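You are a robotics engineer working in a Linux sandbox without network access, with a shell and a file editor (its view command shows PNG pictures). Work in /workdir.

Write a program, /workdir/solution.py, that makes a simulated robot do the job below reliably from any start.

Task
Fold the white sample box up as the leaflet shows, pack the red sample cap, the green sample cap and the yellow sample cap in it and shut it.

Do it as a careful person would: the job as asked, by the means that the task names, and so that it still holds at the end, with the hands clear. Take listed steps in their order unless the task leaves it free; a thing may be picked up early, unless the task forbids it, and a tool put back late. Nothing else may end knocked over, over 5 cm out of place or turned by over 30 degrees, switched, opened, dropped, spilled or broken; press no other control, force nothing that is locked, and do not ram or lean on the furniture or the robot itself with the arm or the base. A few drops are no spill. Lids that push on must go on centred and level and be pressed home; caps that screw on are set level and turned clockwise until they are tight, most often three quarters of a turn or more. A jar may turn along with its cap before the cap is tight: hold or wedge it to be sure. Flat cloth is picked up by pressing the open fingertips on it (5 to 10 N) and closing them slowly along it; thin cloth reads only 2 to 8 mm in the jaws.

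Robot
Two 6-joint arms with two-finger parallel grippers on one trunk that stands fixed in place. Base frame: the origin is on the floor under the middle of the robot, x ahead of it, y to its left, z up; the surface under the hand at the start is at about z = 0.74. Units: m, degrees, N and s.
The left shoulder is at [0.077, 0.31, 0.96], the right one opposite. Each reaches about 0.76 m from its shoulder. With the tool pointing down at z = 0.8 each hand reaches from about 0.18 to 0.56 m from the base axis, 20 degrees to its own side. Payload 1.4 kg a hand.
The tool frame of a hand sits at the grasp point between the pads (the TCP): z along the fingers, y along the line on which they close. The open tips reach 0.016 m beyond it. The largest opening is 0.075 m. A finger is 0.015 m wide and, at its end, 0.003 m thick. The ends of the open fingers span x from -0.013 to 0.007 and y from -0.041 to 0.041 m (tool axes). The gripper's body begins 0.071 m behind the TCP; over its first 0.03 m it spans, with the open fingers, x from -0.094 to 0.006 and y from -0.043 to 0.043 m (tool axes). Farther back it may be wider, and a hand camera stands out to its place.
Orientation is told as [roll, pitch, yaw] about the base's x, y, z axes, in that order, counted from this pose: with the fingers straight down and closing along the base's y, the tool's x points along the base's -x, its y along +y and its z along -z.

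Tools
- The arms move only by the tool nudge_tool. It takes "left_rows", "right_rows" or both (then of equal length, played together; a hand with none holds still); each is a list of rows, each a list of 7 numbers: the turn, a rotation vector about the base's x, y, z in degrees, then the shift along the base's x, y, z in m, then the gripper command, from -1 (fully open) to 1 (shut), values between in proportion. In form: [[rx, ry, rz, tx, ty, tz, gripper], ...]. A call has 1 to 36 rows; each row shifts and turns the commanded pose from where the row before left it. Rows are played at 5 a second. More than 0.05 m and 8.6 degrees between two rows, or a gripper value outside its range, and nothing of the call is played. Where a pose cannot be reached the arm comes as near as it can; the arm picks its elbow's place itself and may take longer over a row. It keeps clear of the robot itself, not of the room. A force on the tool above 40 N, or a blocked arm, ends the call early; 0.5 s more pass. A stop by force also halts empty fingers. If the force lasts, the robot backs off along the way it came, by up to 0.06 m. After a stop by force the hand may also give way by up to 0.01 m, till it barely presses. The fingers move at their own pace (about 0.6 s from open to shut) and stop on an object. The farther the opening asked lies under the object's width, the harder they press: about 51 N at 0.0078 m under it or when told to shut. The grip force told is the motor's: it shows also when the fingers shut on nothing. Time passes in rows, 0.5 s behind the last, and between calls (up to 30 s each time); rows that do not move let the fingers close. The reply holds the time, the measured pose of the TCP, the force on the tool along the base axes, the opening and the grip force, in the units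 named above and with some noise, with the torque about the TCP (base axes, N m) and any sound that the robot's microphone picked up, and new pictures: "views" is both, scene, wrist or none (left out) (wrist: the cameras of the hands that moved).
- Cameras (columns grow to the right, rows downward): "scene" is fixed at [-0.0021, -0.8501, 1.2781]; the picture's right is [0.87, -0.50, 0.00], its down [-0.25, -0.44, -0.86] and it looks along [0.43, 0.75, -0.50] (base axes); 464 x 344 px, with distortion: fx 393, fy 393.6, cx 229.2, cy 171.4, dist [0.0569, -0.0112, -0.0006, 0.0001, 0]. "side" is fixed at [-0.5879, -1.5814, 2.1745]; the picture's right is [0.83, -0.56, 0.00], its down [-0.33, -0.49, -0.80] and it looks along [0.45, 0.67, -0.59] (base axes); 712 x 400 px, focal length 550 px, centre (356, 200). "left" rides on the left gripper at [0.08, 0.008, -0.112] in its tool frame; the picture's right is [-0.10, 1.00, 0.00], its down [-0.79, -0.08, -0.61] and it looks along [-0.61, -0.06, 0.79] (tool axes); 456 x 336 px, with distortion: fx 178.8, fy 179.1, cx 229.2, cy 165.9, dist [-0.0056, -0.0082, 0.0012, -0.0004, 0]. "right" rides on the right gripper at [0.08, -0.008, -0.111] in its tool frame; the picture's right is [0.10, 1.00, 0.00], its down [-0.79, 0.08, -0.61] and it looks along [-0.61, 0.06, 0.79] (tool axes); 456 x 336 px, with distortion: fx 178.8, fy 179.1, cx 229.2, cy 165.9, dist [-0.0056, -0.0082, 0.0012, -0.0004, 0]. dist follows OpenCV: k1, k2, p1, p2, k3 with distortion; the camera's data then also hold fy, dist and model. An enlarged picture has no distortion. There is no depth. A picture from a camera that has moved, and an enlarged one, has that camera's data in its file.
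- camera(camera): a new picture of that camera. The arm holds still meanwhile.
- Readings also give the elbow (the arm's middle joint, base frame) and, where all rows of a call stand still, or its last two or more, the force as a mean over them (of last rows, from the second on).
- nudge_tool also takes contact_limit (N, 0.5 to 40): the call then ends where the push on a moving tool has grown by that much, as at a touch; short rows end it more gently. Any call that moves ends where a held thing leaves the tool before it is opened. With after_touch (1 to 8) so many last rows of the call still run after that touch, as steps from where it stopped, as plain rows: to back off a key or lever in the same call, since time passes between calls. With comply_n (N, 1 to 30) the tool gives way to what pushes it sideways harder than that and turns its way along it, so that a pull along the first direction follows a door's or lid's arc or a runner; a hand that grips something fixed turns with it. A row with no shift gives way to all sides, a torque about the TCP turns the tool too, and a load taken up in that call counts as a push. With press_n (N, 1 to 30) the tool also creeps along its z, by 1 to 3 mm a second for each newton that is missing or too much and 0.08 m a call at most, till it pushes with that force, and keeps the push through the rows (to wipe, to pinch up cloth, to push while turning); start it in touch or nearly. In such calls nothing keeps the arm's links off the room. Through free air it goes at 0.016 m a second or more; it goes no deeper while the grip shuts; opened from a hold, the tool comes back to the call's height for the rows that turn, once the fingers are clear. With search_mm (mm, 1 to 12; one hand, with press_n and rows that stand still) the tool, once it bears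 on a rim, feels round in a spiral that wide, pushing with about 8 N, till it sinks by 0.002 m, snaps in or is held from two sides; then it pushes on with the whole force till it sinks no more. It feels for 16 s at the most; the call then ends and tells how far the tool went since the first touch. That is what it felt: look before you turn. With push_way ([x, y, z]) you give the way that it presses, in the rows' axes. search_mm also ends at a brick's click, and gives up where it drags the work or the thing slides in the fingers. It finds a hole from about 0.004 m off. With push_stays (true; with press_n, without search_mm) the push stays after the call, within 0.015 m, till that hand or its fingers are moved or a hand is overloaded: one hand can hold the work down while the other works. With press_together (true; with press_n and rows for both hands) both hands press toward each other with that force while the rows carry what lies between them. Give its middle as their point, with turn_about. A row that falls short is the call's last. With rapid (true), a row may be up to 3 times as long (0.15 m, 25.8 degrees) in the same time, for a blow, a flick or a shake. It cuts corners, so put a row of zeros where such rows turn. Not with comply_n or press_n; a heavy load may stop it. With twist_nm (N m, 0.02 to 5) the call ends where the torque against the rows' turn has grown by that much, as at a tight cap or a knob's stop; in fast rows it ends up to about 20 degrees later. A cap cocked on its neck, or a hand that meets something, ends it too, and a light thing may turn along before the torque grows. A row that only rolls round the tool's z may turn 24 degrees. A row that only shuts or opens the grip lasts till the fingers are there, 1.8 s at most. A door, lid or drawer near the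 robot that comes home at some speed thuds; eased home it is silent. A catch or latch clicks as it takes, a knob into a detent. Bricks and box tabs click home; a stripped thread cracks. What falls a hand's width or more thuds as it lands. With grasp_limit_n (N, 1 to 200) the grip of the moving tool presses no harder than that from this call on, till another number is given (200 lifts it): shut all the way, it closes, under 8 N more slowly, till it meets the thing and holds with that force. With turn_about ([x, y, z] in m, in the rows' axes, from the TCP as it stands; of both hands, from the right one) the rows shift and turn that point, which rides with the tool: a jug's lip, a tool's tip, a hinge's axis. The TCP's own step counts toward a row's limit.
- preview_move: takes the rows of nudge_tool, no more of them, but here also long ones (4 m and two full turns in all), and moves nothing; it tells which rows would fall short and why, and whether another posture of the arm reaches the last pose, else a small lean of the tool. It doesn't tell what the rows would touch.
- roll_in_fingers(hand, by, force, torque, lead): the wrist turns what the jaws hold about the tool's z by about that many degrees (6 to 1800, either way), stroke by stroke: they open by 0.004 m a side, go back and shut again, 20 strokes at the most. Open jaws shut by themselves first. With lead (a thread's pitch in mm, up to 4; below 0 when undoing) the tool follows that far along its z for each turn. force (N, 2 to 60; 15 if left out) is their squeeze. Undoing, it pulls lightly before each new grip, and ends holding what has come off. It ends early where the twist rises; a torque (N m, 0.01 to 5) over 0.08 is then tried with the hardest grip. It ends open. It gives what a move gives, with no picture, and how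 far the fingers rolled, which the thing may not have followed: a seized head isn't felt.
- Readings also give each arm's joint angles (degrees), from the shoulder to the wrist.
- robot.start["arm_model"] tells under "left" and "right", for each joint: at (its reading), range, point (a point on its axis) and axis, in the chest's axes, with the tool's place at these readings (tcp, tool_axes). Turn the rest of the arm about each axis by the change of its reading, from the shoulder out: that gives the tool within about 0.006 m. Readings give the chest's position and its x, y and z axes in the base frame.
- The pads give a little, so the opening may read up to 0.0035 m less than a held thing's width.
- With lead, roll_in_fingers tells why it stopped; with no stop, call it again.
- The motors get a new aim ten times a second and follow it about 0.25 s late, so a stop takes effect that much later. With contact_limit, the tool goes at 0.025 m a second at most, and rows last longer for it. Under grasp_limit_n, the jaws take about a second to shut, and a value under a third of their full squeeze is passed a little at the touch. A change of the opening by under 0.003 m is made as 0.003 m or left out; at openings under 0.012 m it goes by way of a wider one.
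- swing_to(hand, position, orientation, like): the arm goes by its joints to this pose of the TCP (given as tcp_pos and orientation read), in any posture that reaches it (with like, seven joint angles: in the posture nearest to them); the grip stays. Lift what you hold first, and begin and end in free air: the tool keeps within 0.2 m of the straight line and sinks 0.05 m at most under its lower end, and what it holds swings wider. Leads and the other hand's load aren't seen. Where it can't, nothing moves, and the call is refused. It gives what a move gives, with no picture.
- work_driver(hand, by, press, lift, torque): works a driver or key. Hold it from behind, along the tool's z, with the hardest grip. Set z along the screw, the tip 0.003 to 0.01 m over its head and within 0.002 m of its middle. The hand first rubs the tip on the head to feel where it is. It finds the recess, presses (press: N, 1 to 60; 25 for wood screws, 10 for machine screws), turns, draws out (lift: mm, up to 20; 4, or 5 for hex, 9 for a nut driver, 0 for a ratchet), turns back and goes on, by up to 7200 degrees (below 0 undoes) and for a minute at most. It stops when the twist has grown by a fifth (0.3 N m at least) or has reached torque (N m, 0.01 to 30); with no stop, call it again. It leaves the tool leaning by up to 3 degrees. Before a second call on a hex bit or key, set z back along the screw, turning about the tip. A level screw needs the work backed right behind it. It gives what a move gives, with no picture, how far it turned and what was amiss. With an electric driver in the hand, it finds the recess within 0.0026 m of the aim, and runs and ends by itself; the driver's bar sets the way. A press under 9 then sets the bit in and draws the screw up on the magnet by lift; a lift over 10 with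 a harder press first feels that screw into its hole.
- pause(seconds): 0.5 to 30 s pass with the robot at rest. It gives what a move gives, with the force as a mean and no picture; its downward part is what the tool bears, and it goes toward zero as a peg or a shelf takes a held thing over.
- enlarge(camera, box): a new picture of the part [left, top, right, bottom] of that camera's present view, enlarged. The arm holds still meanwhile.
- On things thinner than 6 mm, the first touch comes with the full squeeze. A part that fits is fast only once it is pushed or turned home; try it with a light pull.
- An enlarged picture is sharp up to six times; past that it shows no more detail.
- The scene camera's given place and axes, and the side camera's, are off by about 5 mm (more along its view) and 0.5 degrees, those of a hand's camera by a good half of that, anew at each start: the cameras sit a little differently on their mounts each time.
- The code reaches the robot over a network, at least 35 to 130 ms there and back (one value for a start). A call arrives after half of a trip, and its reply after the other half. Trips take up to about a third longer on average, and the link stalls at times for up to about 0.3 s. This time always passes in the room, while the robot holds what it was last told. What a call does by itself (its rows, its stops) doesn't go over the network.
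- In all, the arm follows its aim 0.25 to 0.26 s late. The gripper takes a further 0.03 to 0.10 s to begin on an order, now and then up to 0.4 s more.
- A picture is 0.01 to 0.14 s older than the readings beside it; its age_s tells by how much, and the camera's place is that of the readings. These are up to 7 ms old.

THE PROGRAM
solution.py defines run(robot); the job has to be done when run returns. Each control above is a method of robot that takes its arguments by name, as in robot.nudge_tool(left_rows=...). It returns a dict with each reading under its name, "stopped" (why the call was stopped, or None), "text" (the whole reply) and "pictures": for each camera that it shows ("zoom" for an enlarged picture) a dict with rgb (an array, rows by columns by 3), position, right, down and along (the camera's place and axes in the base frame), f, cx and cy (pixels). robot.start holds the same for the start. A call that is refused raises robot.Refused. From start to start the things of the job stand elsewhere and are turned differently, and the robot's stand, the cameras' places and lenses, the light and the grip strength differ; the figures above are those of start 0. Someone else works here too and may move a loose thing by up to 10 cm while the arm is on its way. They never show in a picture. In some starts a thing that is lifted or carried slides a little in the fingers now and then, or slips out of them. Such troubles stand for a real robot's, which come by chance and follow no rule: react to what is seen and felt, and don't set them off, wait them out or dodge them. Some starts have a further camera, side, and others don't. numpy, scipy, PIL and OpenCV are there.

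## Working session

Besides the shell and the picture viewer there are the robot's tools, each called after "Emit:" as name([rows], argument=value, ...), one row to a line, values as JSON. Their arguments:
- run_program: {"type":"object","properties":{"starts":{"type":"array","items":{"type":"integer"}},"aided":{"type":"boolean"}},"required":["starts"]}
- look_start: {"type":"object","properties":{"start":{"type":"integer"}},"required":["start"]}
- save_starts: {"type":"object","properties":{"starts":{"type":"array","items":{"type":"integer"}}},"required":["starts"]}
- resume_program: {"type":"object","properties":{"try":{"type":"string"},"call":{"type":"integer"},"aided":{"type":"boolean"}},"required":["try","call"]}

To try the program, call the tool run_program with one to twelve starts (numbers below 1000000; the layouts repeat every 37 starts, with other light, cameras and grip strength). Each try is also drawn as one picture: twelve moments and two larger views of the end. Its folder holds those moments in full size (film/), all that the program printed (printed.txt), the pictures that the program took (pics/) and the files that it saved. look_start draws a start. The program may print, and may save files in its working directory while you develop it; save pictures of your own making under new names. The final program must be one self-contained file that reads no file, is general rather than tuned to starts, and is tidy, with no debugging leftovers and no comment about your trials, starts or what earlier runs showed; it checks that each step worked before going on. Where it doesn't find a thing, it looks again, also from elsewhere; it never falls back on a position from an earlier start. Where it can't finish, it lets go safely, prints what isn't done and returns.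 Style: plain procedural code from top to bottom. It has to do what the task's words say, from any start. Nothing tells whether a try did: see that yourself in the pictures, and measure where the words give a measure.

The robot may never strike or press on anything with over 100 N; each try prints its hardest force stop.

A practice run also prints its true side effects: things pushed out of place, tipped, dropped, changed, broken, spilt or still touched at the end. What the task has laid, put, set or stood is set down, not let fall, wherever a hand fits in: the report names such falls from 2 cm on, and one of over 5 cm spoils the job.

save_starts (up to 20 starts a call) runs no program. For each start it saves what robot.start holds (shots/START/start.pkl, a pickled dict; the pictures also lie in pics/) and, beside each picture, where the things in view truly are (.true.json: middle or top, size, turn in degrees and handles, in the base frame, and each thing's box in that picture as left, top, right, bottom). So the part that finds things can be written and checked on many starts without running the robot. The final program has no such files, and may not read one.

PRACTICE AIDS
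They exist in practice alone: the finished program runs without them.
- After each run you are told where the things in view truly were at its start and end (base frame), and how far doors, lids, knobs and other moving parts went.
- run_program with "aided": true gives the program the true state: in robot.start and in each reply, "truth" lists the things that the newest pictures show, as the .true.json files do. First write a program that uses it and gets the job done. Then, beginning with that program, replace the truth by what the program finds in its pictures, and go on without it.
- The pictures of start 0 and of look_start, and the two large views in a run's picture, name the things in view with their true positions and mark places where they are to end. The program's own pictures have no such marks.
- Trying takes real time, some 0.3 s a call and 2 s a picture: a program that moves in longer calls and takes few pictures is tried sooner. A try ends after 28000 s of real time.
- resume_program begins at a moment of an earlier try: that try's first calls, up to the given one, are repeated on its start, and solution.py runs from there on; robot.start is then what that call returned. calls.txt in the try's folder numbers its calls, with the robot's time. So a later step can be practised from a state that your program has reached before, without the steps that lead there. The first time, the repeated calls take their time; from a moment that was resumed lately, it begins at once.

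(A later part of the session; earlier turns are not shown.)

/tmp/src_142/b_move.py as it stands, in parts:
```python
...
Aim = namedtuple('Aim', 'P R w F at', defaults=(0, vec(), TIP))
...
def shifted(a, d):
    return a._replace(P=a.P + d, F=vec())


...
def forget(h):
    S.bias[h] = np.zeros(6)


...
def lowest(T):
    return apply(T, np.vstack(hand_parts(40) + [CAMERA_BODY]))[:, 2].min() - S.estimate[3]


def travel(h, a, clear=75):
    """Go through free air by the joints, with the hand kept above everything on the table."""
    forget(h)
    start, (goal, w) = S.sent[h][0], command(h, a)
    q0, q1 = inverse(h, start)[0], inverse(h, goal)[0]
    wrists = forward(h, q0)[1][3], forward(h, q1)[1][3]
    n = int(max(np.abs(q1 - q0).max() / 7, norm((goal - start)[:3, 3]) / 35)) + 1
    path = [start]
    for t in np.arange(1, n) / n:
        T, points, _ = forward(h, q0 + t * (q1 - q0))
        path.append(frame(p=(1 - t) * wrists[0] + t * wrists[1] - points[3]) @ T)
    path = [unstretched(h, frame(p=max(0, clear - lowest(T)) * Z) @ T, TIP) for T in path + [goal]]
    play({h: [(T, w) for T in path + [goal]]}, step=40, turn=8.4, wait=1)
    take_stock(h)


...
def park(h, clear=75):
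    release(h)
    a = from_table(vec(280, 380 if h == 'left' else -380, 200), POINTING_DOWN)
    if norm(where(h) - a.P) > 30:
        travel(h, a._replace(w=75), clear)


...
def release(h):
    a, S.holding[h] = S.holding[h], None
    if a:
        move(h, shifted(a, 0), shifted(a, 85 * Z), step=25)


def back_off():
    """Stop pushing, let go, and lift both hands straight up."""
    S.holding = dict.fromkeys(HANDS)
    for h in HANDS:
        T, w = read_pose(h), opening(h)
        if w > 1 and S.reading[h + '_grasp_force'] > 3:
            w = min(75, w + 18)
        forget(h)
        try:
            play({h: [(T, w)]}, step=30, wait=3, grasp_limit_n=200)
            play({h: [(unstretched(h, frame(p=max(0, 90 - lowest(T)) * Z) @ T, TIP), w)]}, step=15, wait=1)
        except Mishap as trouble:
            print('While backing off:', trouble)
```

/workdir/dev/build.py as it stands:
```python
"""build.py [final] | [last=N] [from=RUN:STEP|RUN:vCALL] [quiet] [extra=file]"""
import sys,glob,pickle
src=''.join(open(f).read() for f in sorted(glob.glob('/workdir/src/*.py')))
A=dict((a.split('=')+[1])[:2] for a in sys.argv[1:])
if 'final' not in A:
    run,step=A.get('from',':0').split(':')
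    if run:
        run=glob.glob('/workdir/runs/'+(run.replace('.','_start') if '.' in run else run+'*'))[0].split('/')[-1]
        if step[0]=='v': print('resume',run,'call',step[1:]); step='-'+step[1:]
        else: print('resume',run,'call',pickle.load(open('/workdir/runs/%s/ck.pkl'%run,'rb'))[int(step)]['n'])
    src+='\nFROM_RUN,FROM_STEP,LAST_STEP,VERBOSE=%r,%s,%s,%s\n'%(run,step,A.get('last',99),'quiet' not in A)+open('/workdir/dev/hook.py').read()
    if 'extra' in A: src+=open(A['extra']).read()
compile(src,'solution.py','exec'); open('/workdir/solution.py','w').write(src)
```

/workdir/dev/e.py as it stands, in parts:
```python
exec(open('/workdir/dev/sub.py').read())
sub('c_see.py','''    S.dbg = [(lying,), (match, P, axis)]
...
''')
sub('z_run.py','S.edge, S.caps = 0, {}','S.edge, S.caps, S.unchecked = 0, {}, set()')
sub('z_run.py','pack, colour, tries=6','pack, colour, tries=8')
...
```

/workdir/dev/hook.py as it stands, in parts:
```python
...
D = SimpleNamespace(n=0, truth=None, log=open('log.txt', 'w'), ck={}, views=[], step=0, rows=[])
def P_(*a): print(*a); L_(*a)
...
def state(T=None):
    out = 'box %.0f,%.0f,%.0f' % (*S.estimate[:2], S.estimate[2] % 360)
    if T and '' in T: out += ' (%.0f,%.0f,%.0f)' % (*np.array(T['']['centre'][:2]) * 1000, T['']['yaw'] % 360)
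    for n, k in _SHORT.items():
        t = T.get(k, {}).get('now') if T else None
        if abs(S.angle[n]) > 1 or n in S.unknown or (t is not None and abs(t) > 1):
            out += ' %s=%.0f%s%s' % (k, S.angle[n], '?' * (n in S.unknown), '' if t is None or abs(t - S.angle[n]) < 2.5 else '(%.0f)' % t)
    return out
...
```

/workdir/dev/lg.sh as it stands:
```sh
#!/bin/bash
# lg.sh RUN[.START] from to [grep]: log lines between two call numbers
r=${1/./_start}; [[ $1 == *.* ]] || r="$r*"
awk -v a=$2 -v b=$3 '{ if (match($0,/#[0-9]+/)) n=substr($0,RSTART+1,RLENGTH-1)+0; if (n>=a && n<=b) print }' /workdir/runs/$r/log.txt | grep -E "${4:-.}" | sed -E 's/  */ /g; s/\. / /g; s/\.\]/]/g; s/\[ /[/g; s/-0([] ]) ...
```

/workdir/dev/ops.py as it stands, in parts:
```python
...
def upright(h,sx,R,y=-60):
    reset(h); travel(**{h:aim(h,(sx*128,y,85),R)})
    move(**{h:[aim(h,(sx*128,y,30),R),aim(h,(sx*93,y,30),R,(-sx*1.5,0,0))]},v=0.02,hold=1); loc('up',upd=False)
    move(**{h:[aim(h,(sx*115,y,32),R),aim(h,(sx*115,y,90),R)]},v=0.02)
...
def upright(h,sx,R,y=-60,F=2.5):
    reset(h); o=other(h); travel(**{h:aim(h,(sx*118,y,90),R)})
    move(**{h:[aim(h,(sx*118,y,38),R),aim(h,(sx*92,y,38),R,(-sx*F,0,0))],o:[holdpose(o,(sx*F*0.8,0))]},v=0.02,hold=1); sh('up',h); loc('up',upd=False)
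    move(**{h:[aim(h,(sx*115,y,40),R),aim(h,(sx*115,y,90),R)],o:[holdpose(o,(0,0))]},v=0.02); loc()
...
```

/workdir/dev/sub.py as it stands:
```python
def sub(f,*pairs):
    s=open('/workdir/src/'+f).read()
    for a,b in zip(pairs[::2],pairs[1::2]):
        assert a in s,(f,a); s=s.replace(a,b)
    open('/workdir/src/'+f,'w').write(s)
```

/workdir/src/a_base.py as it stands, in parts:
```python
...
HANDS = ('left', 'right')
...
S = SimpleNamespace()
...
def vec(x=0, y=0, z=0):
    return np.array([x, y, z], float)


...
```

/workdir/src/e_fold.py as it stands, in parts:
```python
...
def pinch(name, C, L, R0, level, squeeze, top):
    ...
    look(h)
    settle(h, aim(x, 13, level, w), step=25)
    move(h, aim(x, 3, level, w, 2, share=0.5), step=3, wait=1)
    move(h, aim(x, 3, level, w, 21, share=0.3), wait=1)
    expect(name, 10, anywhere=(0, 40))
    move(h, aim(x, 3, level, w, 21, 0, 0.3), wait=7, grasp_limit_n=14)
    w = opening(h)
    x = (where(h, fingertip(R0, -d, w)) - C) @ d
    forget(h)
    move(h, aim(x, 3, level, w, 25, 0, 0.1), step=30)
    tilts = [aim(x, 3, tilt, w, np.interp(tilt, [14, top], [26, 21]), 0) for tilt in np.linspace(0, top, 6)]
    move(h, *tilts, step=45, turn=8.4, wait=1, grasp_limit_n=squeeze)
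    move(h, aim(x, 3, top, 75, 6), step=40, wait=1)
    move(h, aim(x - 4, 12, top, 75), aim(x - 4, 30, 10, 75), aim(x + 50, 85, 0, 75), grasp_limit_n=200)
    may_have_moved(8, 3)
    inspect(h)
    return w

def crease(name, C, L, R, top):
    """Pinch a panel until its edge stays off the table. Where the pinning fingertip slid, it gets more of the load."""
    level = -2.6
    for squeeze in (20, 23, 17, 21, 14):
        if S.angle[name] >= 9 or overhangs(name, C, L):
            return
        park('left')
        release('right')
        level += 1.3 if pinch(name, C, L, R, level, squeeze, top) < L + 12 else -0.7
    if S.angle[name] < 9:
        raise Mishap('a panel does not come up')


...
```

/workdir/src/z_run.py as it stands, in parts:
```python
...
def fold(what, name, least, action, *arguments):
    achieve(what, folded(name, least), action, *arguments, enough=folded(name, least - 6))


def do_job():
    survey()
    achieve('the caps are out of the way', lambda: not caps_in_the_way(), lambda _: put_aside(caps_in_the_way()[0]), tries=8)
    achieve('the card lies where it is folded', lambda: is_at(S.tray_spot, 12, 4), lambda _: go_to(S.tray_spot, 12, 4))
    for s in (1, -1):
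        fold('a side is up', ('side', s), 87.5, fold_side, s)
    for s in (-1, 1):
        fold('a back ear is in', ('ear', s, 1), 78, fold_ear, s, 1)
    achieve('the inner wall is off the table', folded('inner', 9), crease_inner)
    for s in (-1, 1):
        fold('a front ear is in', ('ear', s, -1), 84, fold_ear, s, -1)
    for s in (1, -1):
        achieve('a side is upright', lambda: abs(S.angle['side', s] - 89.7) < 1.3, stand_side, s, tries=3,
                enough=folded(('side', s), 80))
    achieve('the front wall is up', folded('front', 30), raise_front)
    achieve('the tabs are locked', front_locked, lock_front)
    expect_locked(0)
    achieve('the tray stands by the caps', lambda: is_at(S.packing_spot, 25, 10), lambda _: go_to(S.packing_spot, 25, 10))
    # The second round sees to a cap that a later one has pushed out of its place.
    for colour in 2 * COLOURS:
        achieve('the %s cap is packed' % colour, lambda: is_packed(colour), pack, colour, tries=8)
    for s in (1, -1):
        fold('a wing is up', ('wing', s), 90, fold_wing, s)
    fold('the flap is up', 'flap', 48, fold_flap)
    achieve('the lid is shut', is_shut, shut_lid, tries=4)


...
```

View /workdir/runs/149_start222/film.png

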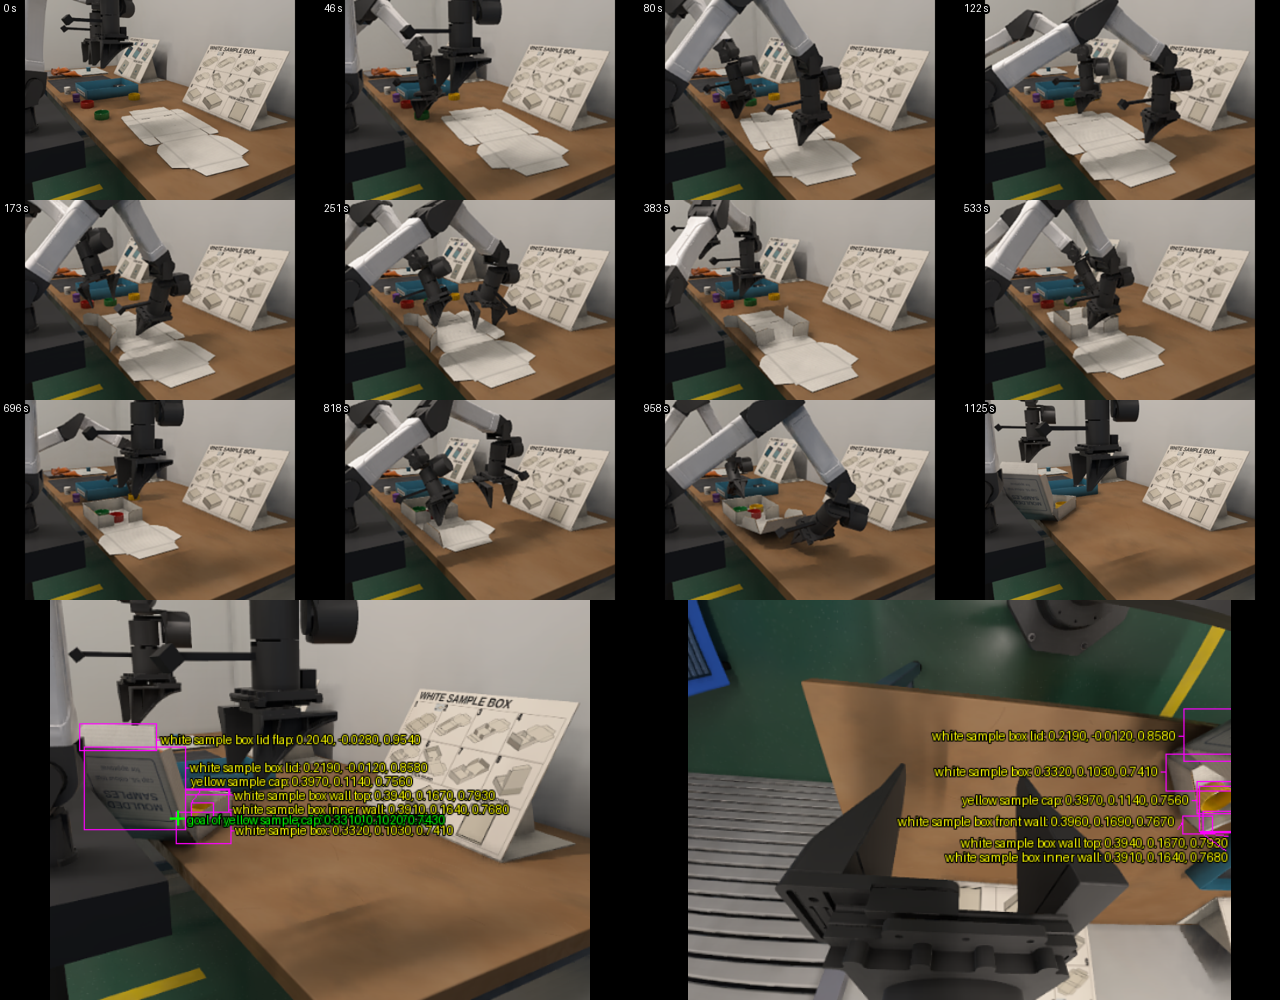

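```bash
cd /workdir && sed -n '/^def fold_wing/,/^def fold_flap/p' src/f_lid.py; grep -E "SEE|^2[0-4]@" runs/149_start222/log.txt | grep -E "rlw" | sed -E 's/ box .*(rlw=[^ ]*)( llw=[^ ]*)?.*/ \1\2/' | head -30; echo; for d in runs/13[89]_* runs/14[0-19]_*; do [ -f $d/log.txt ] && grep -hE "SEE.*steady_tray" $d/log.txt | head -1 | sed -E "s/.*(rlw=[^ ]*) (llw=[^ ]*).*/\1,\2/; s/.lw=//g" ; done | tr '\n' ' '
```

```text
def fold_wing(s, effort):
    name, C, L = ('wing', s), vec(82 * s, 276), 43.5
    go_to(S.lid_spot, 25, 8, lambda: can_be_lifted(name, C, L))
    crease(name, C, L, pointing(90, (0, 10)), 25)
    h, R = side_hand(s, 174, 288)
    push_over(h, name, vec(82, 208) if s > 0 else C, L, R, 75, 160, 4.5 + 0.5 * effort, (7 + 2 * effort,), 1 + 3 * effort)
    inspect(h)


def fold_flap(effort):
#531 SEE l fold/fold_wing/inspect/look/glance ok 140/0.92 rlw=90(86)
21@487 a wing is up x1: rlw=90(86)
#536 SEE r fold/fold_wing/crease/pinch/look/glance ok 153/0.90 rlw=90(86)
#547 SEE r fold/fold_wing/crease/pinch/inspect/look/glance ok 164/0.90 rlw=89(86) llw=10
#550 SEE l fold/fold_wing/side_hand/hold/look/glance ok 301/0.96 rlw=88 llw=10
#556 SEE r fold/fold_wing/push_over/look/glance ok 214/0.84 rlw=87 llw=10
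#576 SEE r fold/fold_wing/inspect/look/glance ok 290/0.87 rlw=87 llw=95
22@531 a wing is up x1: rlw=87 llw=95
#581 SEE r fold/fold_flap/crease/pinch/look/glance ok 154/0.97 rlw=86 llw=95
#592 SEE r fold/fold_flap/crease/pinch/inspect/look/glance ok 126/0.99 rlw=86 llw=95
#596 SEE l fold/fold_flap/hold/look/glance ok 275/0.94 rlw=86 llw=95
#602 SEE r fold/fold_flap/push_over/look/glance ok 134/0.97 rlw=86 llw=95
#615 SEE r fold/fold_flap/inspect/look/glance ok 121/0.90 rlw=86 llw=95
23@576 the flap is up x1: rlw=86 llw=95
#619 SEE l shut_lid/steady_tray/look/glance ok 164/0.92 rlw=86 llw=95
#626 SEE r shut_lid/lift_lid/look/glance ok 266/0.81 rlw=87 llw=95
#635 SEE r shut_lid/lift_lid/inspect/look/glance ok 247/0.88 rlw=86 llw=94
#668 SEE l recover/find_box NO 9/0.05 rlw=86(83) llw=94
#672 SEE r recover/find_box NO 39/0.17 rlw=86(83) llw=94
#675 SEE r recover/find_box NO 0/0.00 rlw=86(83) llw=94
#678 SEE l recover/find_box NO 31/0.13 rlw=86(83) llw=94
#668 SEE l recover/find_box/search ok 108/0.69 rlw=86(83) llw=94
#672 SEE r recover/find_box ok 96/0.83 rlw=86(83) llw=94
#675 SEE r recover/find_box NO 0/0.00 rlw=86(83) llw=94
#678 SEE l recover/find_box NO 38/0.14 rlw=86(83) llw=94
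#690 SEE l recover/find_box NO 26/0.16 rlw=86(83) llw=94
#693 SEE r recover/find_box ok 79/0.45 rlw=86(83) llw=94
#696 SEE r recover/find_box NO 0/0.00 rlw=86(83) llw=94
#699 SEE l recover/find_box NO 45/0.18 rlw=86(83) llw=94
#706 SEE l recover/find_box NO 45/0.24 rlw=86(83) llw=94

96,102 94,96 97,96 96,94 95,96 95,96 95,90 95,94 94,93 96,95 94,93 96,94 94,94 102,95 96,101 94,95 95,96 96,92 93,101 95,93 96,95 95,95 95,102 92,101 96,95 96,94 95,96 89(92),95 90,96 96,91 95,95 95,96 95,101 96,95 94,95 97,101 95,96 96,95 96,97 96,94 95,97 96,96 96,94 90,98 86,95 
```

```bash
cd /workdir && dev/lg.sh 149.222 515 531 | grep -v "CAPS" | sed -E 's/ r \[.*//; s/fold\/fold_wing\///' | cut -c1-100; echo; dev/lg.sh 149.217 490 560 "push_over" | sed -E 's/ r \[.*//; s/fold\/fold_wing\///' | cut -c1-100 | head -20 | tail -9; echo; for d in runs/13[89]_* runs/14[0-19]_*; do [ -f $d/log.txt ] && grep -A1 -E "shut_lid/swing_lid/trace" $d/log.txt | grep -B1 "aim \[ *-\?0\. *50\." | sed -E 's/.*w5[0-9] F\[(.*)\]/\1/; s/.*lag r \[(.*)\] aim.*/\1/' | head -2| awk '{printf "%s,%s/", $2,$3}'; echo -n " "; done
```

```text
 #515 push_over l [94 205 -4] w75 F[0 -1 0]
 #516 push_over l [82 204 -1] w75 F[5 0 1]
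 #517 push_over l [74 204 25] w75 F[6 -1 -3]
 #518 fold_wing/push_over/trace l [72 205 27] w75 F[5 1 -2]
 lag l [-17.6 3.3 8.8] aim [92 208 29]
 #519 fold_wing/push_over/trace l [59 205 40] w75 F[6 -1 1]
 lag l [-14.6 3.4 1.2] aim [82 208 34]
 #520 fold_wing/push_over/trace l [30 206 47] w75 F[5 -2 0]
 lag l [11.8 1.7 -1.3] aim [77 208 36]
 #521 fold_wing/push_over/trace l [27 206 47] w75 F[4 -2 1]
 lag l [14.4 1.8 -1 ] aim [77 208 36]
 #522 fold_wing/push_over/trace l [27 207 47] w75 F[3 -2 1]
 lag l [13.6 0.8 -1.4] aim [77 208 36]
 #523 fold_wing/push_over/trace l [27 207 46] w75 F[4 -3 3]
 lag l [5 0.8 -2.9] aim [69 208 34]
 #524 fold_wing/push_over/trace l [25 208 43] w75 F[2 -2 2]
 lag l [-0.2 -0.5 -4.1] aim [62 208 30]
 #525 fold_wing/push_over/trace l [24 211 35] w75 F[2 0 3]
 lag l [-6.9 -2.8 -2.7] aim [56 208 24]
 #526 fold_wing/push_over/trace l [20 211 27] w75 F[3 -2 5]
 lag l [-5 -2.6 -1.4] aim [52 208 17]
 #527 push_over l [18 211 21] w75 F[1 0 5]
 #529 push_over l [68 208 95] w75 F[0 0 0]
#531 SEE l fold_wing/inspect/look/glance ok 140/0.92 box 381,29,180 (393,30,180) rs=90 ls=90 rfe=90 
21@487 a wing is up x1: box 381,29,180 (393,30,180) rs=90 ls=90 rfe=90 rbe=94 lfe=90 lbe=86 fw=90 wt
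==== step 22 call 531 a wing is up

 #527 fold_wing/push_over/trace l [29 211 48] w75 F[4 1 2]
 #528 fold_wing/push_over/trace l [30 210 48] w75 F[5 -2 0]
 #529 fold_wing/push_over/trace l [30 211 47] w75 F[4 0 1]
 #530 fold_wing/push_over/trace l [25 211 43] w75 F[3 -1 3]
 #531 fold_wing/push_over/trace l [18 211 37] w75 F[1 2 4]
 #532 fold_wing/push_over/trace l [13 210 27] w75 F[0 2 5]
 #533 push_over l [12 209 17] w75 F[0 0 5]
 #535 push_over l [67 206 95] w75 F[0 1 0]
 #560 fold_wing/push_over/travel

3.,1./-5.6,5.2/ 3.,1./-4.8,3.3/ 3.,2./-4.9,5.5/ 1.,1./-4.,5.1/ 3.,1./-4.9,5.3/ 3.,2./-5.7,4.9/ 3.,2./-4.9,5.4/ 3.,2./-5.,5.1/ 1.,2./-3.,3.2/ 3.,2./-3.6,4.9/ 2.,1./-5.8,6.9/ 3.,1./-5.4,4.8/ 3.,2./-4.6,4.2/ 2.,1./-6.,6.3/ 2.,3./-5.,5.3/ 3.,2./-6.1,7.3/ 3.,2./-5.,5.3/ 3.,1./-4.,5.2/ 3.,2./-6.7,6./ 2.,1./-6.1,4.6/ 2.,2./-3.1,4./ 2.,2./-5.,5.9/ 3.,1./-5.8,5.8/  2.,2./-4.4,5.5/ 1.,1./-4.,5.2/ 3.,2./-5.,5.5/ 2.,1./-3.9,3.9/ 3.,2./-4.9,6.5/ 2.,2./-6.2,7.1/ 2.,3./-3.8,4.3/ 2.,2./-4.9,5.7/ 3.,2./-7.4,6./ 3.,1./-4.8,6./ 2.,2./-4.1,5.4/ 3.,2./-4.8,5.3/  2.,1./-2.1,3.7/ 2.,2./-2.9,3.2/ 1.,2./-4.5,6.1/ 4.,2./-4.9,5.3/ 3.,2./-6.,7./ 4.,2./-5.5,5.4/  2.,2./-4.8,3.8/ 3.,2./-5.8,5.2/ 3.,2./-5.6,5.4/ 8.,9./-11.8,-5.8/  
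```

```bash
cd /workdir && python3 - <<'E'
exec(open('/workdir/dev/sub.py').read())
sub('z_run.py','''    for s in (1, -1):
        fold('a wing is up', ('wing', s), 90, fold_wing, s)
    fold('the flap is up', 'flap', 48, fold_flap)
''','''    # Here it sees to a fold that the later views show to have sprung back too far.
    for _ in range(2):
        for s in (1, -1):
            fold('a wing is up', ('wing', s), 90, fold_wing, s)
        fold('the flap is up', 'flap', 48, fold_flap)
''')
sub('b_move.py','''    """Stop pushing, let go, and lift both hands straight up."""
    S.holding = dict.fromkeys(HANDS)
''','''    """Stop pushing, let go, and lift both hands straight up. A lid that was being moved may spring upright."""
    S.holding = dict.fromkeys(HANDS)
    clear = 245 if 'lid' in S.unknown else 90
''','max(0, 90 - lowest(T))','max(0, clear - lowest(T))')
E
grep -n "def expect" -A14 src/c_see.py; grep -n "def find_box" -A32 src/c_see.py; python3 dev/build.py from=149.222:24
```

```text
303:def expect(name, angle, doubt=3, anywhere=None):
304-    """Note what a hinge should have come to; `anywhere` is the range in which to search for it."""
305-    S.angle[name], S.doubt[name] = angle, doubt
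306-    if anywhere:
307-        S.unknown[name] = anywhere
308-
309-
310-def may_have_moved(mm, degrees):
311-    S.cov[:3, :3] += np.diag([mm, mm, degrees]) ** 2
312-
313-
314-def predicted_camera(view):
315-    """The camera's pose in the box frame, how it depends on the estimate, and the estimate's covariance."""
316-    part = ARM_PART[view.h]
317-    rest = np.arange(part.stop - 6, part.stop)
resume 149_start222 call 615
```

```bash
cd /workdir && grep -n "unknown" src/*.py | cut -c1-150
```

```text
src/b_move.py:270:    clear = 245 if 'lid' in S.unknown else 90
src/c_see.py:244:def unknown_panels(but=None):
src/c_see.py:245:    return [k for n in S.unknown if n != but for k in carried_by(n)]
src/c_see.py:253:    leave_out = unknown_panels()
src/c_see.py:292:    angles = np.arange(*S.unknown[name], 2.5)
src/c_see.py:295:        o = outline(view, C, {**S.angle, name: a}, unknown_panels(but=name))
src/c_see.py:307:        S.unknown[name] = anywhere
src/c_see.py:353:    scanned = [n for n in HINGES if n in S.unknown]
src/c_see.py:355:        if name not in unknown_panels(but=name):
src/c_see.py:359:                del S.unknown[name]
src/c_see.py:360:    if len(S.unknown) < len(scanned):
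src/c_see.py:439:        if glance(h) and not (all_folds and S.unknown):
src/d_table.py:17:    before = S.estimate, S.cov, S.angle, S.doubt, S.unknown
src/d_table.py:19:        S.estimate, S.cov, S.angle, S.doubt, S.unknown = [part.copy() for part in before]
src/d_table.py:22:    S.estimate, S.cov, S.angle, S.doubt, S.unknown = before
src/e_fold.py:10:    return not any(n in S.unknown for n in names)
src/f_lid.py:185:        S.unknown.clear()
src/z_run.py:15:    S.angle, S.doubt, S.unknown = dict.fromkeys(HINGES, 0.), dict.fromkeys(HINGES, 0.), {}
```

Emit:
resume_program(try="149_start222", call=615, aided=true)

```text
start 222: the program ran to its end; ended at 1163 s after 144 calls; force stops 0; side effects: none; picture: runs/152_start222/film.png
truly, at the start (base frame, m): white sample box middle [0.533, -0.187, 0.741], turned 173.0 degrees; red sample cap middle [0.353, 0.183, 0.753], turned 56.0 degrees; white sample box inside top [0.533, -0.189, 0.743], turned 173.0 degrees; green sample cap middle [0.356, 0.006, 0.753], turned -33.0 degrees; yellow sample cap middle [0.591, 0.193, 0.753], turned -134.0 degrees; purple paste jar middle [0.335, 0.295, 0.759], turned -90.0 degrees; white sample box right side middle [0.422, -0.173, 0.741], turned to 0.0 degrees (shut 90.0, open 0.0); white sample box right front ear middle [0.438, -0.056, 0.741], turned to -0.0 degrees (shut 90.0, open 0.0); white sample box right back ear middle [0.407, -0.289, 0.741], turned to 0.0 degrees (shut 90.0, open 0.0); white sample box inner wall middle [0.556, -0.014, 0.741], turned to 0.0 degrees (shut 90.0, open 0.0); teal box middle [0.52, 0.38, 0.767], turned -90.0 degrees; white sample box wall top middle [0.552, -0.042, 0.741], turned to -0.0 degrees (shut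 90.0, open 0.0); white sample box front wall middle [0.549, -0.071, 0.741], turned to -0.0 degrees (shut 90.0, open 0.0); white paste jar middle [0.335, 0.465, 0.759], turned -90.0 degrees; white sample box back wall middle [0.518, -0.304, 0.741], turned to -0.0 degrees (shut 90.0, open 0.0); white sample box right lid wing middle [0.402, -0.405, 0.741], turned to 0.0 degrees (shut 90.0, open 0.0)
truly, at the end (base frame, m): white sample box middle [0.398, 0.035, 0.741], turned 178.0 degrees; red sample cap middle [0.396, -0.008, 0.756], turned -1.0 degrees; green sample cap middle [0.364, 0.056, 0.756], turned -25.0 degrees; yellow sample cap middle [0.434, 0.054, 0.756], turned -114.0 degrees; white sample box wall top middle [0.401, 0.124, 0.793], turned to 82.2 degrees (shut 90.0, open 0.0); white sample box right front ear middle [0.344, 0.125, 0.767], turned to 89.6 degrees (shut 90.0, open 0.0); white sample box right lid wing middle [0.318, 0.034, 0.772], turned to 96.5 degrees (shut 90.0, open 0.0); white sample box right side middle [0.312, 0.038, 0.767], turned to 91.0 degrees (shut 90.0, open 0.0); white sample box lid flap middle [0.401, 0.115, 0.771], turned to 87.3 degrees (shut 90.0, open 0.0); white sample box lid middle [0.398, 0.028, 0.792], turned to 92.5 degrees (shut 90.0, open 0.0); white sample box inner wall middle [0.401, 0.12, 0.768], turned to 96.9 degrees (shut 90.0, open 0.0); white sample box front wall middle [0.401, 0.127, 0.767], turned to 89.5 degrees (shut 90.0, open 0.0); white sample box left front ear middle [0.458, 0.122, 0.767], turned to 89.6 degrees (shut 90.0, open 0.0); white sample box right back ear middle [0.338, -0.051, 0.767], turned to 91.4 degrees (shut 90.0, open 0.0); white sample box left lid wing middle [0.479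, 0.029, 0.772], turned to 94.6 degrees (shut 90.0, open 0.0); white sample box left side middle [0.485, 0.032, 0.767], turned to 90.2 degrees (shut 90.0, open 0.0)
truly, parts that move: white sample box right side turns from 90 (shut) to 0 (open) degrees: 0 at the start, 0 to 161.1 on the way, 91 at the end; white sample box right front ear turns from 90 (shut) to 0 (open) degrees: -0 at the start, -78.7 to 172 on the way, 89.6 at the end; white sample box right back ear turns from 90 (shut) to 0 (open) degrees: 0 at the start, -78.6 to 172 on the way, 91.4 at the end; white sample box inner wall turns from 90 (shut) to 0 (open) degrees: 0 at the start, 0 to 109.5 on the way, 96.9 at the end; white sample box wall top turns from 90 (shut) to 0 (open) degrees: -0 at the start, -0 to 98 on the way, 82.2 at the end; white sample box front wall turns from 90 (shut) to 0 (open) degrees: -0 at the start, -0.2 to 90.7 on the way, 89.5 at the end; white sample box back wall turns from 90 (shut) to 0 (open) degrees: -0 at the start, -2.2 to 90.6 on the way, 87.6 at the end; white sample box right lid wing turns from 90 (shut) to 0 (open) degrees: 0 at the start, 0 to 168.4 on the way, 96.5 at the end
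24@615 a wing is up x1: box 390,24,179 (399,25,179) rs=90 ls=90 rfe=90 rbe=93 lfe=90 lbe=86 fw=90 wt=82 iw=97 lf=60 rlw=97 llw=95
25@646 a wing is up x0: box 390,24,179 (399,25,179) rs=90 ls=90 rfe=90 rbe=93 lfe=90 lbe=86 fw=90 wt=82 iw=97 lf=60 rlw=97 llw=95
26@646 the flap is up x0: box 390,24,179 (399,25,179) rs=90 ls=90 rfe=90 rbe=93 lfe=90 lbe=86 fw=90 wt=82 iw=97 lf=60 rlw=97 llw=95
#687 Trouble before the lid is shut: an arm cannot get to where it is wanted
#694 While backing off: an arm cannot get to where it is wanted
27@646 the lid is shut x2: box 387,34,178 (398,35,178) rs=90 ls=90 rfe=90 rbe=93 lfe=90 lbe=86 fw=90 wt=82 iw=97 bw=87 l=92 lf=88 rlw=97 llw=95
The box is folded, packed and shut.
calls 759 clock 1162.8
```

```bash
cd /workdir && W=150 dev/lg.sh 152.222 676 722 | grep -v "CAPS\|lag" | sed -E 's/ r[sbf]e?=[^ ]*//g; s/ l[sbf]e=[^ ]*//g; s/ (ls|wt|iw)=[^ ]*//g'; grep -l "cannot get" runs/1[34]*/log.txt | tr '\n' ' '
```

```text
 #676 shut_lid/swing_lid/trace r [-1 100 83] w54 F[-1 2 2]
 #677 shut_lid/swing_lid/trace r [0 95 74] w54 F[-1 3 2]
 #678 shut_lid/swing_lid/trace r [0 86 67] w54 F[-2 1 1]
 #679 shut_lid/swing_lid/trace r [1 81 61] w54 F[0 2 2]
 #680 shut_lid/swing_lid r [-2 87 59] w54 F[0 0 3]
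 #681 shut_lid/leave_tray l [3 -144 78] w0 F[0 -1 1] r [2 258 -3] w0 F[0 -11 14]
 #682 shut_lid/tuck/travel l [3 -200 213] w75 F[0 0 0]
 #683 shut_lid/tuck l [2 -30 197] w75 F[0 0 1] r [8 227 -2] w0 F[0 -13 14]
#684 REACH shut_lid/tuck/settle left  row 2 (row 2: the arm can't take that pose from this posture; short by 0.006 m and 0.0 degrees)
 #684 shut_lid/tuck/settle l [-3 -151 182] w75 F[0 0 0] r [2 113 -2] w0 F[0 -13 16]
#685 REACH shut_lid/tuck/settle left  row 1 (row 1: the arm can't take that pose from this posture; short by 0.019 m and 0.0 degrees)
 #685 shut_lid/tuck/settle l [-1 -150 176] w75 F[0 0 -1] r [4 125 -2] w0 F[-1 -14 17]
#686 REACH shut_lid/tuck/settle left  row 1 (row 1: the arm can't take that pose from this posture; short by 0.029 m and 1.0 degrees)
 #686 shut_lid/tuck/settle l [-2 -146 174] w75 F[0 1 -2] r [5 135 -2] w0 F[-1 -14 15]
#687 REACH shut_lid/tuck/settle left  row 1 (row 1: the arm can't take that pose from this posture; short by 0.042 m and 1.0 degrees)
 #687 shut_lid/tuck/settle l [0 -143 178] w75 F[0 0 0] r [7 146 -1] w0 F[0 -13 15]
#687 Trouble before the lid is shut: an arm cannot get to where it is wanted
 #688 recover/back_off l [4 -145 175] w75 F[-1 1 0]
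 #689 recover/back_off l [5 -142 238] w75 F[0 1 0]
 #690 recover/back_off r [9 145 4] w0 F[-2 1 1]
#691 REACH recover/back_off right row 13 (row 13: joint 4 at its end (1 is at the shoulder); short by 0.017 m and 0.0 degrees)
 #691 recover/back_off r [7 149 170] w0 F[-1 0 0]
#692 REACH recover/back_off right row 1 (row 1: joint 4 at its end (1 is at the shoulder); short by 0.026 m and 1.0 degrees)
 #692 recover/back_off r [8 148 173] w0 F[0 1 1]
#693 REACH recover/back_off right row 1 (row 1: joint 4 at its end (1 is at the shoulder); short by 0.035 m and 1.0 degrees)
 #693 recover/back_off r [8 148 179] w0 F[0 0 0]
#694 REACH recover/back_off right row 1 (row 1: joint 4 at its end (1 is at the shoulder); short by 0.046 m and 2.0 degrees)
 #694 recover/back_off r [9 147 182] w0 F[0 0 -1]
#694 While backing off: an arm cannot get to where it is wanted
 #695 recover/overlook/travel l [119 -615 206] w75 F[2 0 0]
 #696 SWING overlook/travel/take_stock l [-1 0 0]
 #699 recover/overlook/travel r [92 43 200] w75 F[-1 0 0]
 #700 SWING overlook/travel/take_stock r [0 0 -1]
 #703 recover/overlook/travel r [95 93 204] w75 F[0 0 1]
 #706 recover/overlook/travel l [105 -287 205] w75 F[1 -1 -1]
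#698 SEE l recover/find_box NO 43/0.33 box 367,-289,178 (398,24,178) fw=90 bw=50? l=50?(22) lf=59(
#702 SEE r recover/find_box NO 36/0.14 box 367,-289,178 (398,24,178) fw=90 bw=50?(35) l=50?(22) lf
#705 SEE r recover/find_box NO 37/0.16 box 367,-289,178 (398,24,178) fw=90 bw=50? l=50?(22) lf=59(
#708 SEE l recover/find_box NO 81/0.55 box 367,-289,178 (398,24,178) fw=90 bw=50?(35) l=50?(22) lf
#698 SEE l recover/find_box/search ok 219/0.88 box 383,21,178 (398,24,178) fw=90 bw=44 l=7(22) lf=
#702 SEE r recover/find_box ok 249/0.71 box 386,14,178 (398,24,178) fw=90 bw=42(35) l=8(22) lf=59(
#705 SEE r recover/find_box ok 209/0.68 box 385,10,180 (398,24,178) fw=90 bw=40 l=7(22) lf=59(56) 
#708 SEE l recover/find_box ok 378/0.84 box 389,21,179 (398,24,178) fw=90 bw=41(35) l=8(22) lf=60(
 #709 shut_lid/steady_tray/travel l [1 -62 107] w0 F[0 0 0]
#711 SEE l steady_tray/look/glance ok 173/0.95 box 387,23,178 (398,24,178) fw=90 bw=41(35) l=8 lf=
 #712 shut_lid/steady_tray/settle l [1 -62 69] w0 F[0 0 1]
 #713 shut_lid/steady_tray/settle l [1 -64 67] w0 F[0 0 0]
 #714 shut_lid/steady_tray l [1 -65 55] w0 F[2 -1 2]
 #715 shut_lid/steady_tray l [3 -64 52] w0 F[0 0 10]
 #716 shut_lid/swing_lid/travel r [0 362 74] w0 F[0 0 0]
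 #717 shut_lid/swing_lid/settle r [-1 339 7] w0 F[0 0 0]
 #718 shut_lid/swing_lid/settle r [1 335 6] w0 F[0 0 0]
 #719 shut_lid/swing_lid r [2 295 3] w0 F[0 0 0]
 #720 shut_lid/swing_lid/trace r [1 266 57] w0 F[1 0 -1]
 #721 shut_lid/swing_lid/trace r [1 224 120] w0 F[-1 1 0]
 #722 shut_lid/swing_lid/trace r [1 181 155] w10 F[0 0 -1]
```

```bash
cd /workdir && grep -n -A2 "release(" src/*.py | grep -v "^--" | cut -c1-140; sed -n '/^def carry/,/^def /p' src/d_table.py
```

```text
src/b_move.py:231:    release(h)
src/b_move.py-232-    a = from_table(vec(280, 380 if h == 'left' else -380, 200), POINTING_DOWN)
src/b_move.py-233-    if norm(where(h) - a.P) > 30:
src/b_move.py:250:    release(h)
src/b_move.py-251-    a = Aim(P, eased(h, Aim(P, R), [P + 70 * Z]), F=-force * Z)
src/b_move.py-252-    travel(h, shifted(a, 70 * Z))
src/b_move.py:261:def release(h):
src/b_move.py-262-    a, S.holding[h] = S.holding[h], None
src/b_move.py-263-    if a:
src/d_table.py:172:        release(h)
src/d_table.py-173-    for h, P in points.items():
src/d_table.py-174-        ends = np.array([apply(flat_frame(*pose), P) for pose in (S.estimate[:3], goal)])
src/d_table.py:203:    release('left')
src/d_table.py-204-    for lean in range(10, 31, 4):
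src/d_table.py-205-        a = Aim(vec(0, -88.3, 30), pointing(0, (lean, -3)), 36)
src/d_table.py:296:    release('left')
src/d_table.py-297-    for _ in range(5):
src/d_table.py-298-        planned, lean = S.caps[colour], best_lean(colour, *place(), leans)
src/e_fold.py:55:        release('right')
src/e_fold.py-56-        level += 1.3 if pinch(name, C, L, R, level, squeeze, top) < L + 12 else -0.7
src/e_fold.py-57-    if S.angle[name] < 9:
src/e_fold.py:129:    release('right')
src/e_fold.py-130-    hold('left', vec(32, y_left, 3), pointing(0, (12, -29)), 20)
src/e_fold.py-131-    return 'right', pointing(90, (0, 20), (-8, 0))
src/e_fold.py:156:        release('right')
src/e_fold.py-157-        hold('left', vec(35, -52, 3), pointing(0, (12, -28)))
src/e_fold.py-158-        return 'right', pointing(295, (0, 20))
src/f_lid.py:48:    release('right')
src/f_lid.py-49-    travel('right', Aim(vec(0, 340, 110), pointing(0, (0, 8)), 35))
src/f_lid.py-50-    hold('left', vec(5, 188, 3), pointing(0, (12, -34)), 16)
src/f_lid.py:71:    release('left')
src/f_lid.py-72-    travel('left', shifted(a, 50 * Z))
src/f_lid.py-73-    look('left')
def carry(goal):
    """Slide the folded tray by its front wall."""
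    park('right')
    release('left')
    for lean in range(10, 31, 4):
        a = Aim(vec(0, -88.3, 30), pointing(0, (lean, -3)), 36)
        if in_reach('left', shifted(a, 60 * Z)) and in_reach('left', a):
            break
    travel('left', shifted(a, 60 * Z))
    look('left')
    settle('left', shifted(a, 40 * Z))
    move('left', a, wait=1)
    a = a._replace(w=0)
    move('left', a, wait=5, grasp_limit_n=20)
    if not 4 < opening('left') < 16:
        raise Mishap('the front wall is not in the jaws')
    start, goals = S.estimate[:3].copy(), []
    for t in np.linspace(0, 1, 8)[1:]:
        S.estimate[:3] = start + t * vec(*(goal - start)[:2], wrap(goal[2] - start[2]))
        goals.append(command('left', a._replace(F=-Z)))
    may_have_moved(5, 3)
    play({'left': goals}, step=15, wait=1)
    settle('left', a)
    a = a._replace(w=36)
    move('left', a, wait=3, grasp_limit_n=200)
    move('left', shifted(a, 70 * Z))
    look('left')


def obstacles(but):
```

```bash
cd /workdir && sed -n 290,345p src/d_table.py && python3 - <<'E'
exec(open('/workdir/dev/sub.py').read())
sub('b_move.py','''    forget(h)
    start, (goal, w)''','''    release(h)
    forget(h)
    start, (goal, w)''','''        return
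    release(h)
    a = Aim(P, eased''','''        return
    a = Aim(P, eased''')
sub('d_table.py','''    park('right')
    release('left')
''','''    park('right')
''')
sub('e_fold.py','''        park('left')
        release('right')
''','''        park('left')
''')
sub('f_lid.py','''    release('right')
    travel('right', Aim(vec(0, 340''','''    travel('right', Aim(vec(0, 340''','''    release('left')
    travel('left', shifted(a, 50''','''    travel('left', shifted(a, 50''')
E
cat > /tmp/x3.py <<'E'
_fold3 = fold
def fold(what, name, least, action, *a):
    if name == ('wing', -1) and D.step == 24: action(*a, 0); P_(state(D.truth))
    _fold3(what, name, least, action, *a)
E
python3 dev/build.py from=149.222:24 extra=/tmp/x3.py
```

```text
    raise Mishap('the %s cap is nowhere to be seen' % colour)


def take_cap(colour, place, leans):
    """Bring the hand over a cap until the cap is seen where the hand is, and grip it. Gives the hand's lean."""
    park('right')
    release('left')
    for _ in range(5):
        planned, lean = S.caps[colour], best_lean(colour, *place(), leans)
        if lean is None:
            return None
        a = cap_grip(colour, planned, 0, lean)[0]._replace(w=75)
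        seen = see_cap(colour, shifted(a, 70 * Z))
        if norm(seen - planned) < 12:
            a = shifted(a, box_frame()[:3, :3].T @ vec(*(seen - planned)))
            settle('left', shifted(a, 32 * Z))
            see_caps([take_view('left')])
            if norm(S.caps[colour] - seen) < 7:
                break
    else:
        raise Mishap('the %s cap is not where it was seen' % colour)
    move('left', a, step=10, wait=1)
    move('left', a._replace(w=0), wait=6, grasp_limit_n=12)
    if not holds_cap():
        raise Mishap('the %s cap is not in the jaws' % colour)
    return lean


def holds_cap():
    return 46 < opening('left') < 63 and S.sent['left'][1] == 0


def bring_cap(colour, goal, floor, lean, height):
    """Carry the cap in the left hand at that height to above a place; gives the aim for setting it down."""
    a = cap_grip(colour, goal, floor, lean)[0]
    if a is None:
        raise Mishap('the place for the %s cap is out of reach' % colour)
    travel('left', shifted(a, height * Z), clear=height)
    return a


def move_cap(colour, place, leans, into_box=False):
    """Move a cap to the place that `place()` gives. After a mishap on the way it is put back. False if out of reach."""
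    lean = take_cap(colour, place, leans)
    if lean is None:
        return False
    here, origin = Aim(where('left'), hand_in_box('left')[:3, :3]), S.caps[colour]
    S.not_set_down.add(colour)
    goal, floor = place()
    height = 40 if value_at(obstacles(colour)[1], np.linspace(origin, goal, 30)).min() > CAP_RADIUS + 12 else 72
    try:
        move('left', shifted(here, height * Z), step=15)
        a = bring_cap(colour, goal, floor, lean, height)
        if into_box:
            look('left')
            before, goal = goal, place()[0]
resume 149_start222 call 615
```

Emit:
resume_program(try="149_start222", call=615, aided=true)

```text
start 222: the program ran to its end; ended at 1116 s after 123 calls; force stops 0; side effects: none; picture: runs/153_start222/film.png
truly, at the start (base frame, m): white sample box middle [0.533, -0.187, 0.741], turned 173.0 degrees; red sample cap middle [0.353, 0.183, 0.753], turned 56.0 degrees; white sample box inside top [0.533, -0.189, 0.743], turned 173.0 degrees; green sample cap middle [0.356, 0.006, 0.753], turned -33.0 degrees; yellow sample cap middle [0.591, 0.193, 0.753], turned -134.0 degrees; purple paste jar middle [0.335, 0.295, 0.759], turned -90.0 degrees; white sample box right side middle [0.422, -0.173, 0.741], turned to 0.0 degrees (shut 90.0, open 0.0); white sample box right front ear middle [0.438, -0.056, 0.741], turned to -0.0 degrees (shut 90.0, open 0.0); white sample box right back ear middle [0.407, -0.289, 0.741], turned to 0.0 degrees (shut 90.0, open 0.0); white sample box inner wall middle [0.556, -0.014, 0.741], turned to 0.0 degrees (shut 90.0, open 0.0); teal box middle [0.52, 0.38, 0.767], turned -90.0 degrees; white sample box wall top middle [0.552, -0.042, 0.741], turned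 to -0.0 degrees (shut 90.0, open 0.0); white sample box front wall middle [0.549, -0.071, 0.741], turned to -0.0 degrees (shut 90.0, open 0.0); white paste jar middle [0.335, 0.465, 0.759], turned -90.0 degrees; white sample box back wall middle [0.518, -0.304, 0.741], turned to -0.0 degrees (shut 90.0, open 0.0); white sample box right lid wing middle [0.402, -0.405, 0.741], turned to 0.0 degrees (shut 90.0, open 0.0)
truly, at the end (base frame, m): white sample box middle [0.399, 0.034, 0.741], turned 178.0 degrees; red sample cap middle [0.397, -0.009, 0.756], turned -1.0 degrees; white sample box inside top [0.399, 0.032, 0.743], turned 178.0 degrees; green sample cap middle [0.365, 0.055, 0.756], turned -25.0 degrees; white sample box wall top middle [0.402, 0.122, 0.793], turned to 81.8 degrees (shut 90.0, open 0.0); white sample box right lid wing middle [0.319, 0.033, 0.771], turned to 95.9 degrees (shut 90.0, open 0.0); white sample box right side middle [0.313, 0.037, 0.767], turned to 91.0 degrees (shut 90.0, open 0.0); white sample box lid middle [0.399, 0.027, 0.791], turned to 93.0 degrees (shut 90.0, open 0.0); white sample box lid flap middle [0.402, 0.114, 0.769], turned to 86.8 degrees (shut 90.0, open 0.0); white sample box inner wall middle [0.402, 0.119, 0.768], turned to 97.3 degrees (shut 90.0, open 0.0); white sample box front wall middle [0.402, 0.126, 0.767], turned to 89.5 degrees (shut 90.0, open 0.0); white sample box right back ear middle [0.339, -0.052, 0.767], turned to 91.2 degrees (shut 90.0, open 0.0); white sample box left lid wing middle [0.479, 0.027, 0.771], turned to 94.6 degrees (shut 90.0, open 0.0); white sample box back wall middle [0.396, -0.059, 0.767], turned to 87.7 degrees (shut 90.0, open 0.0); white sample box left side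 middle [0.485, 0.031, 0.767], turned to 90.2 degrees (shut 90.0, open 0.0); purple paste jar middle [0.335, 0.295, 0.759], turned -90.0 degrees
truly, parts that move: white sample box right side turns from 90 (shut) to 0 (open) degrees: 0 at the start, 0 to 91 on the way, 91 at the end; white sample box right front ear turns from 90 (shut) to 0 (open) degrees: -0 at the start, -0 to 89.7 on the way, 89.6 at the end; white sample box right back ear turns from 90 (shut) to 0 (open) degrees: 0 at the start, 0 to 92.6 on the way, 91.2 at the end; white sample box inner wall turns from 90 (shut) to 0 (open) degrees: 0 at the start, 0 to 98.1 on the way, 97.3 at the end; white sample box wall top turns from 90 (shut) to 0 (open) degrees: -0 at the start, -0 to 81.8 on the way, 81.8 at the end; white sample box front wall turns from 90 (shut) to 0 (open) degrees: -0 at the start, -0 to 90.5 on the way, 89.5 at the end; white sample box back wall turns from 90 (shut) to 0 (open) degrees: -0 at the start, -0 to 90.6 on the way, 87.7 at the end; white sample box right lid wing turns from 90 (shut) to 0 (open) degrees: 0 at the start, 0 to 167 on the way, 95.9 at the end
24@615 a wing is up x1: box 389,24,179 (399,25,179) rs=90 ls=90 rfe=90 rbe=93 lfe=90 lbe=86 fw=90 wt=82 iw=97 lf=61 rlw=97 llw=95
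box 389,23,179 (399,25,179) rs=90 ls=90 rfe=90 rbe=93 lfe=90 lbe=86 fw=90 wt=82 iw=97 lf=61 rlw=96 llw=95
25@674 a wing is up x0: box 389,23,179 (399,25,179) rs=90 ls=90 rfe=90 rbe=93 lfe=90 lbe=86 fw=90 wt=82 iw=97 lf=61 rlw=96 llw=95
26@674 the flap is up x0: box 389,23,179 (399,25,179) rs=90 ls=90 rfe=90 rbe=93 lfe=90 lbe=86 fw=90 wt=82 iw=97 lf=61 rlw=96 llw=95
27@674 the lid is shut x1: box 388,33,178 (399,34,178) rs=90 ls=90 rfe=90 rbe=93 lfe=90 lbe=86 fw=90 wt=82 iw=97 bw=87 l=92 lf=88 rlw=97 llw=95
The box is folded, packed and shut.
calls 738 clock 1115.5
```

```bash
cd /workdir && cat > /tmp/x3.py <<'E'
def fold(*a): D.step += 1
_achieve3 = achieve
def achieve(what, done, action, *a, **k): _achieve3(what, done, action, *a, **dict(k, tries=1))
E
python3 dev/build.py from=149.222:24 extra=/tmp/x3.py
```

```text
resume 149_start222 call 615
```

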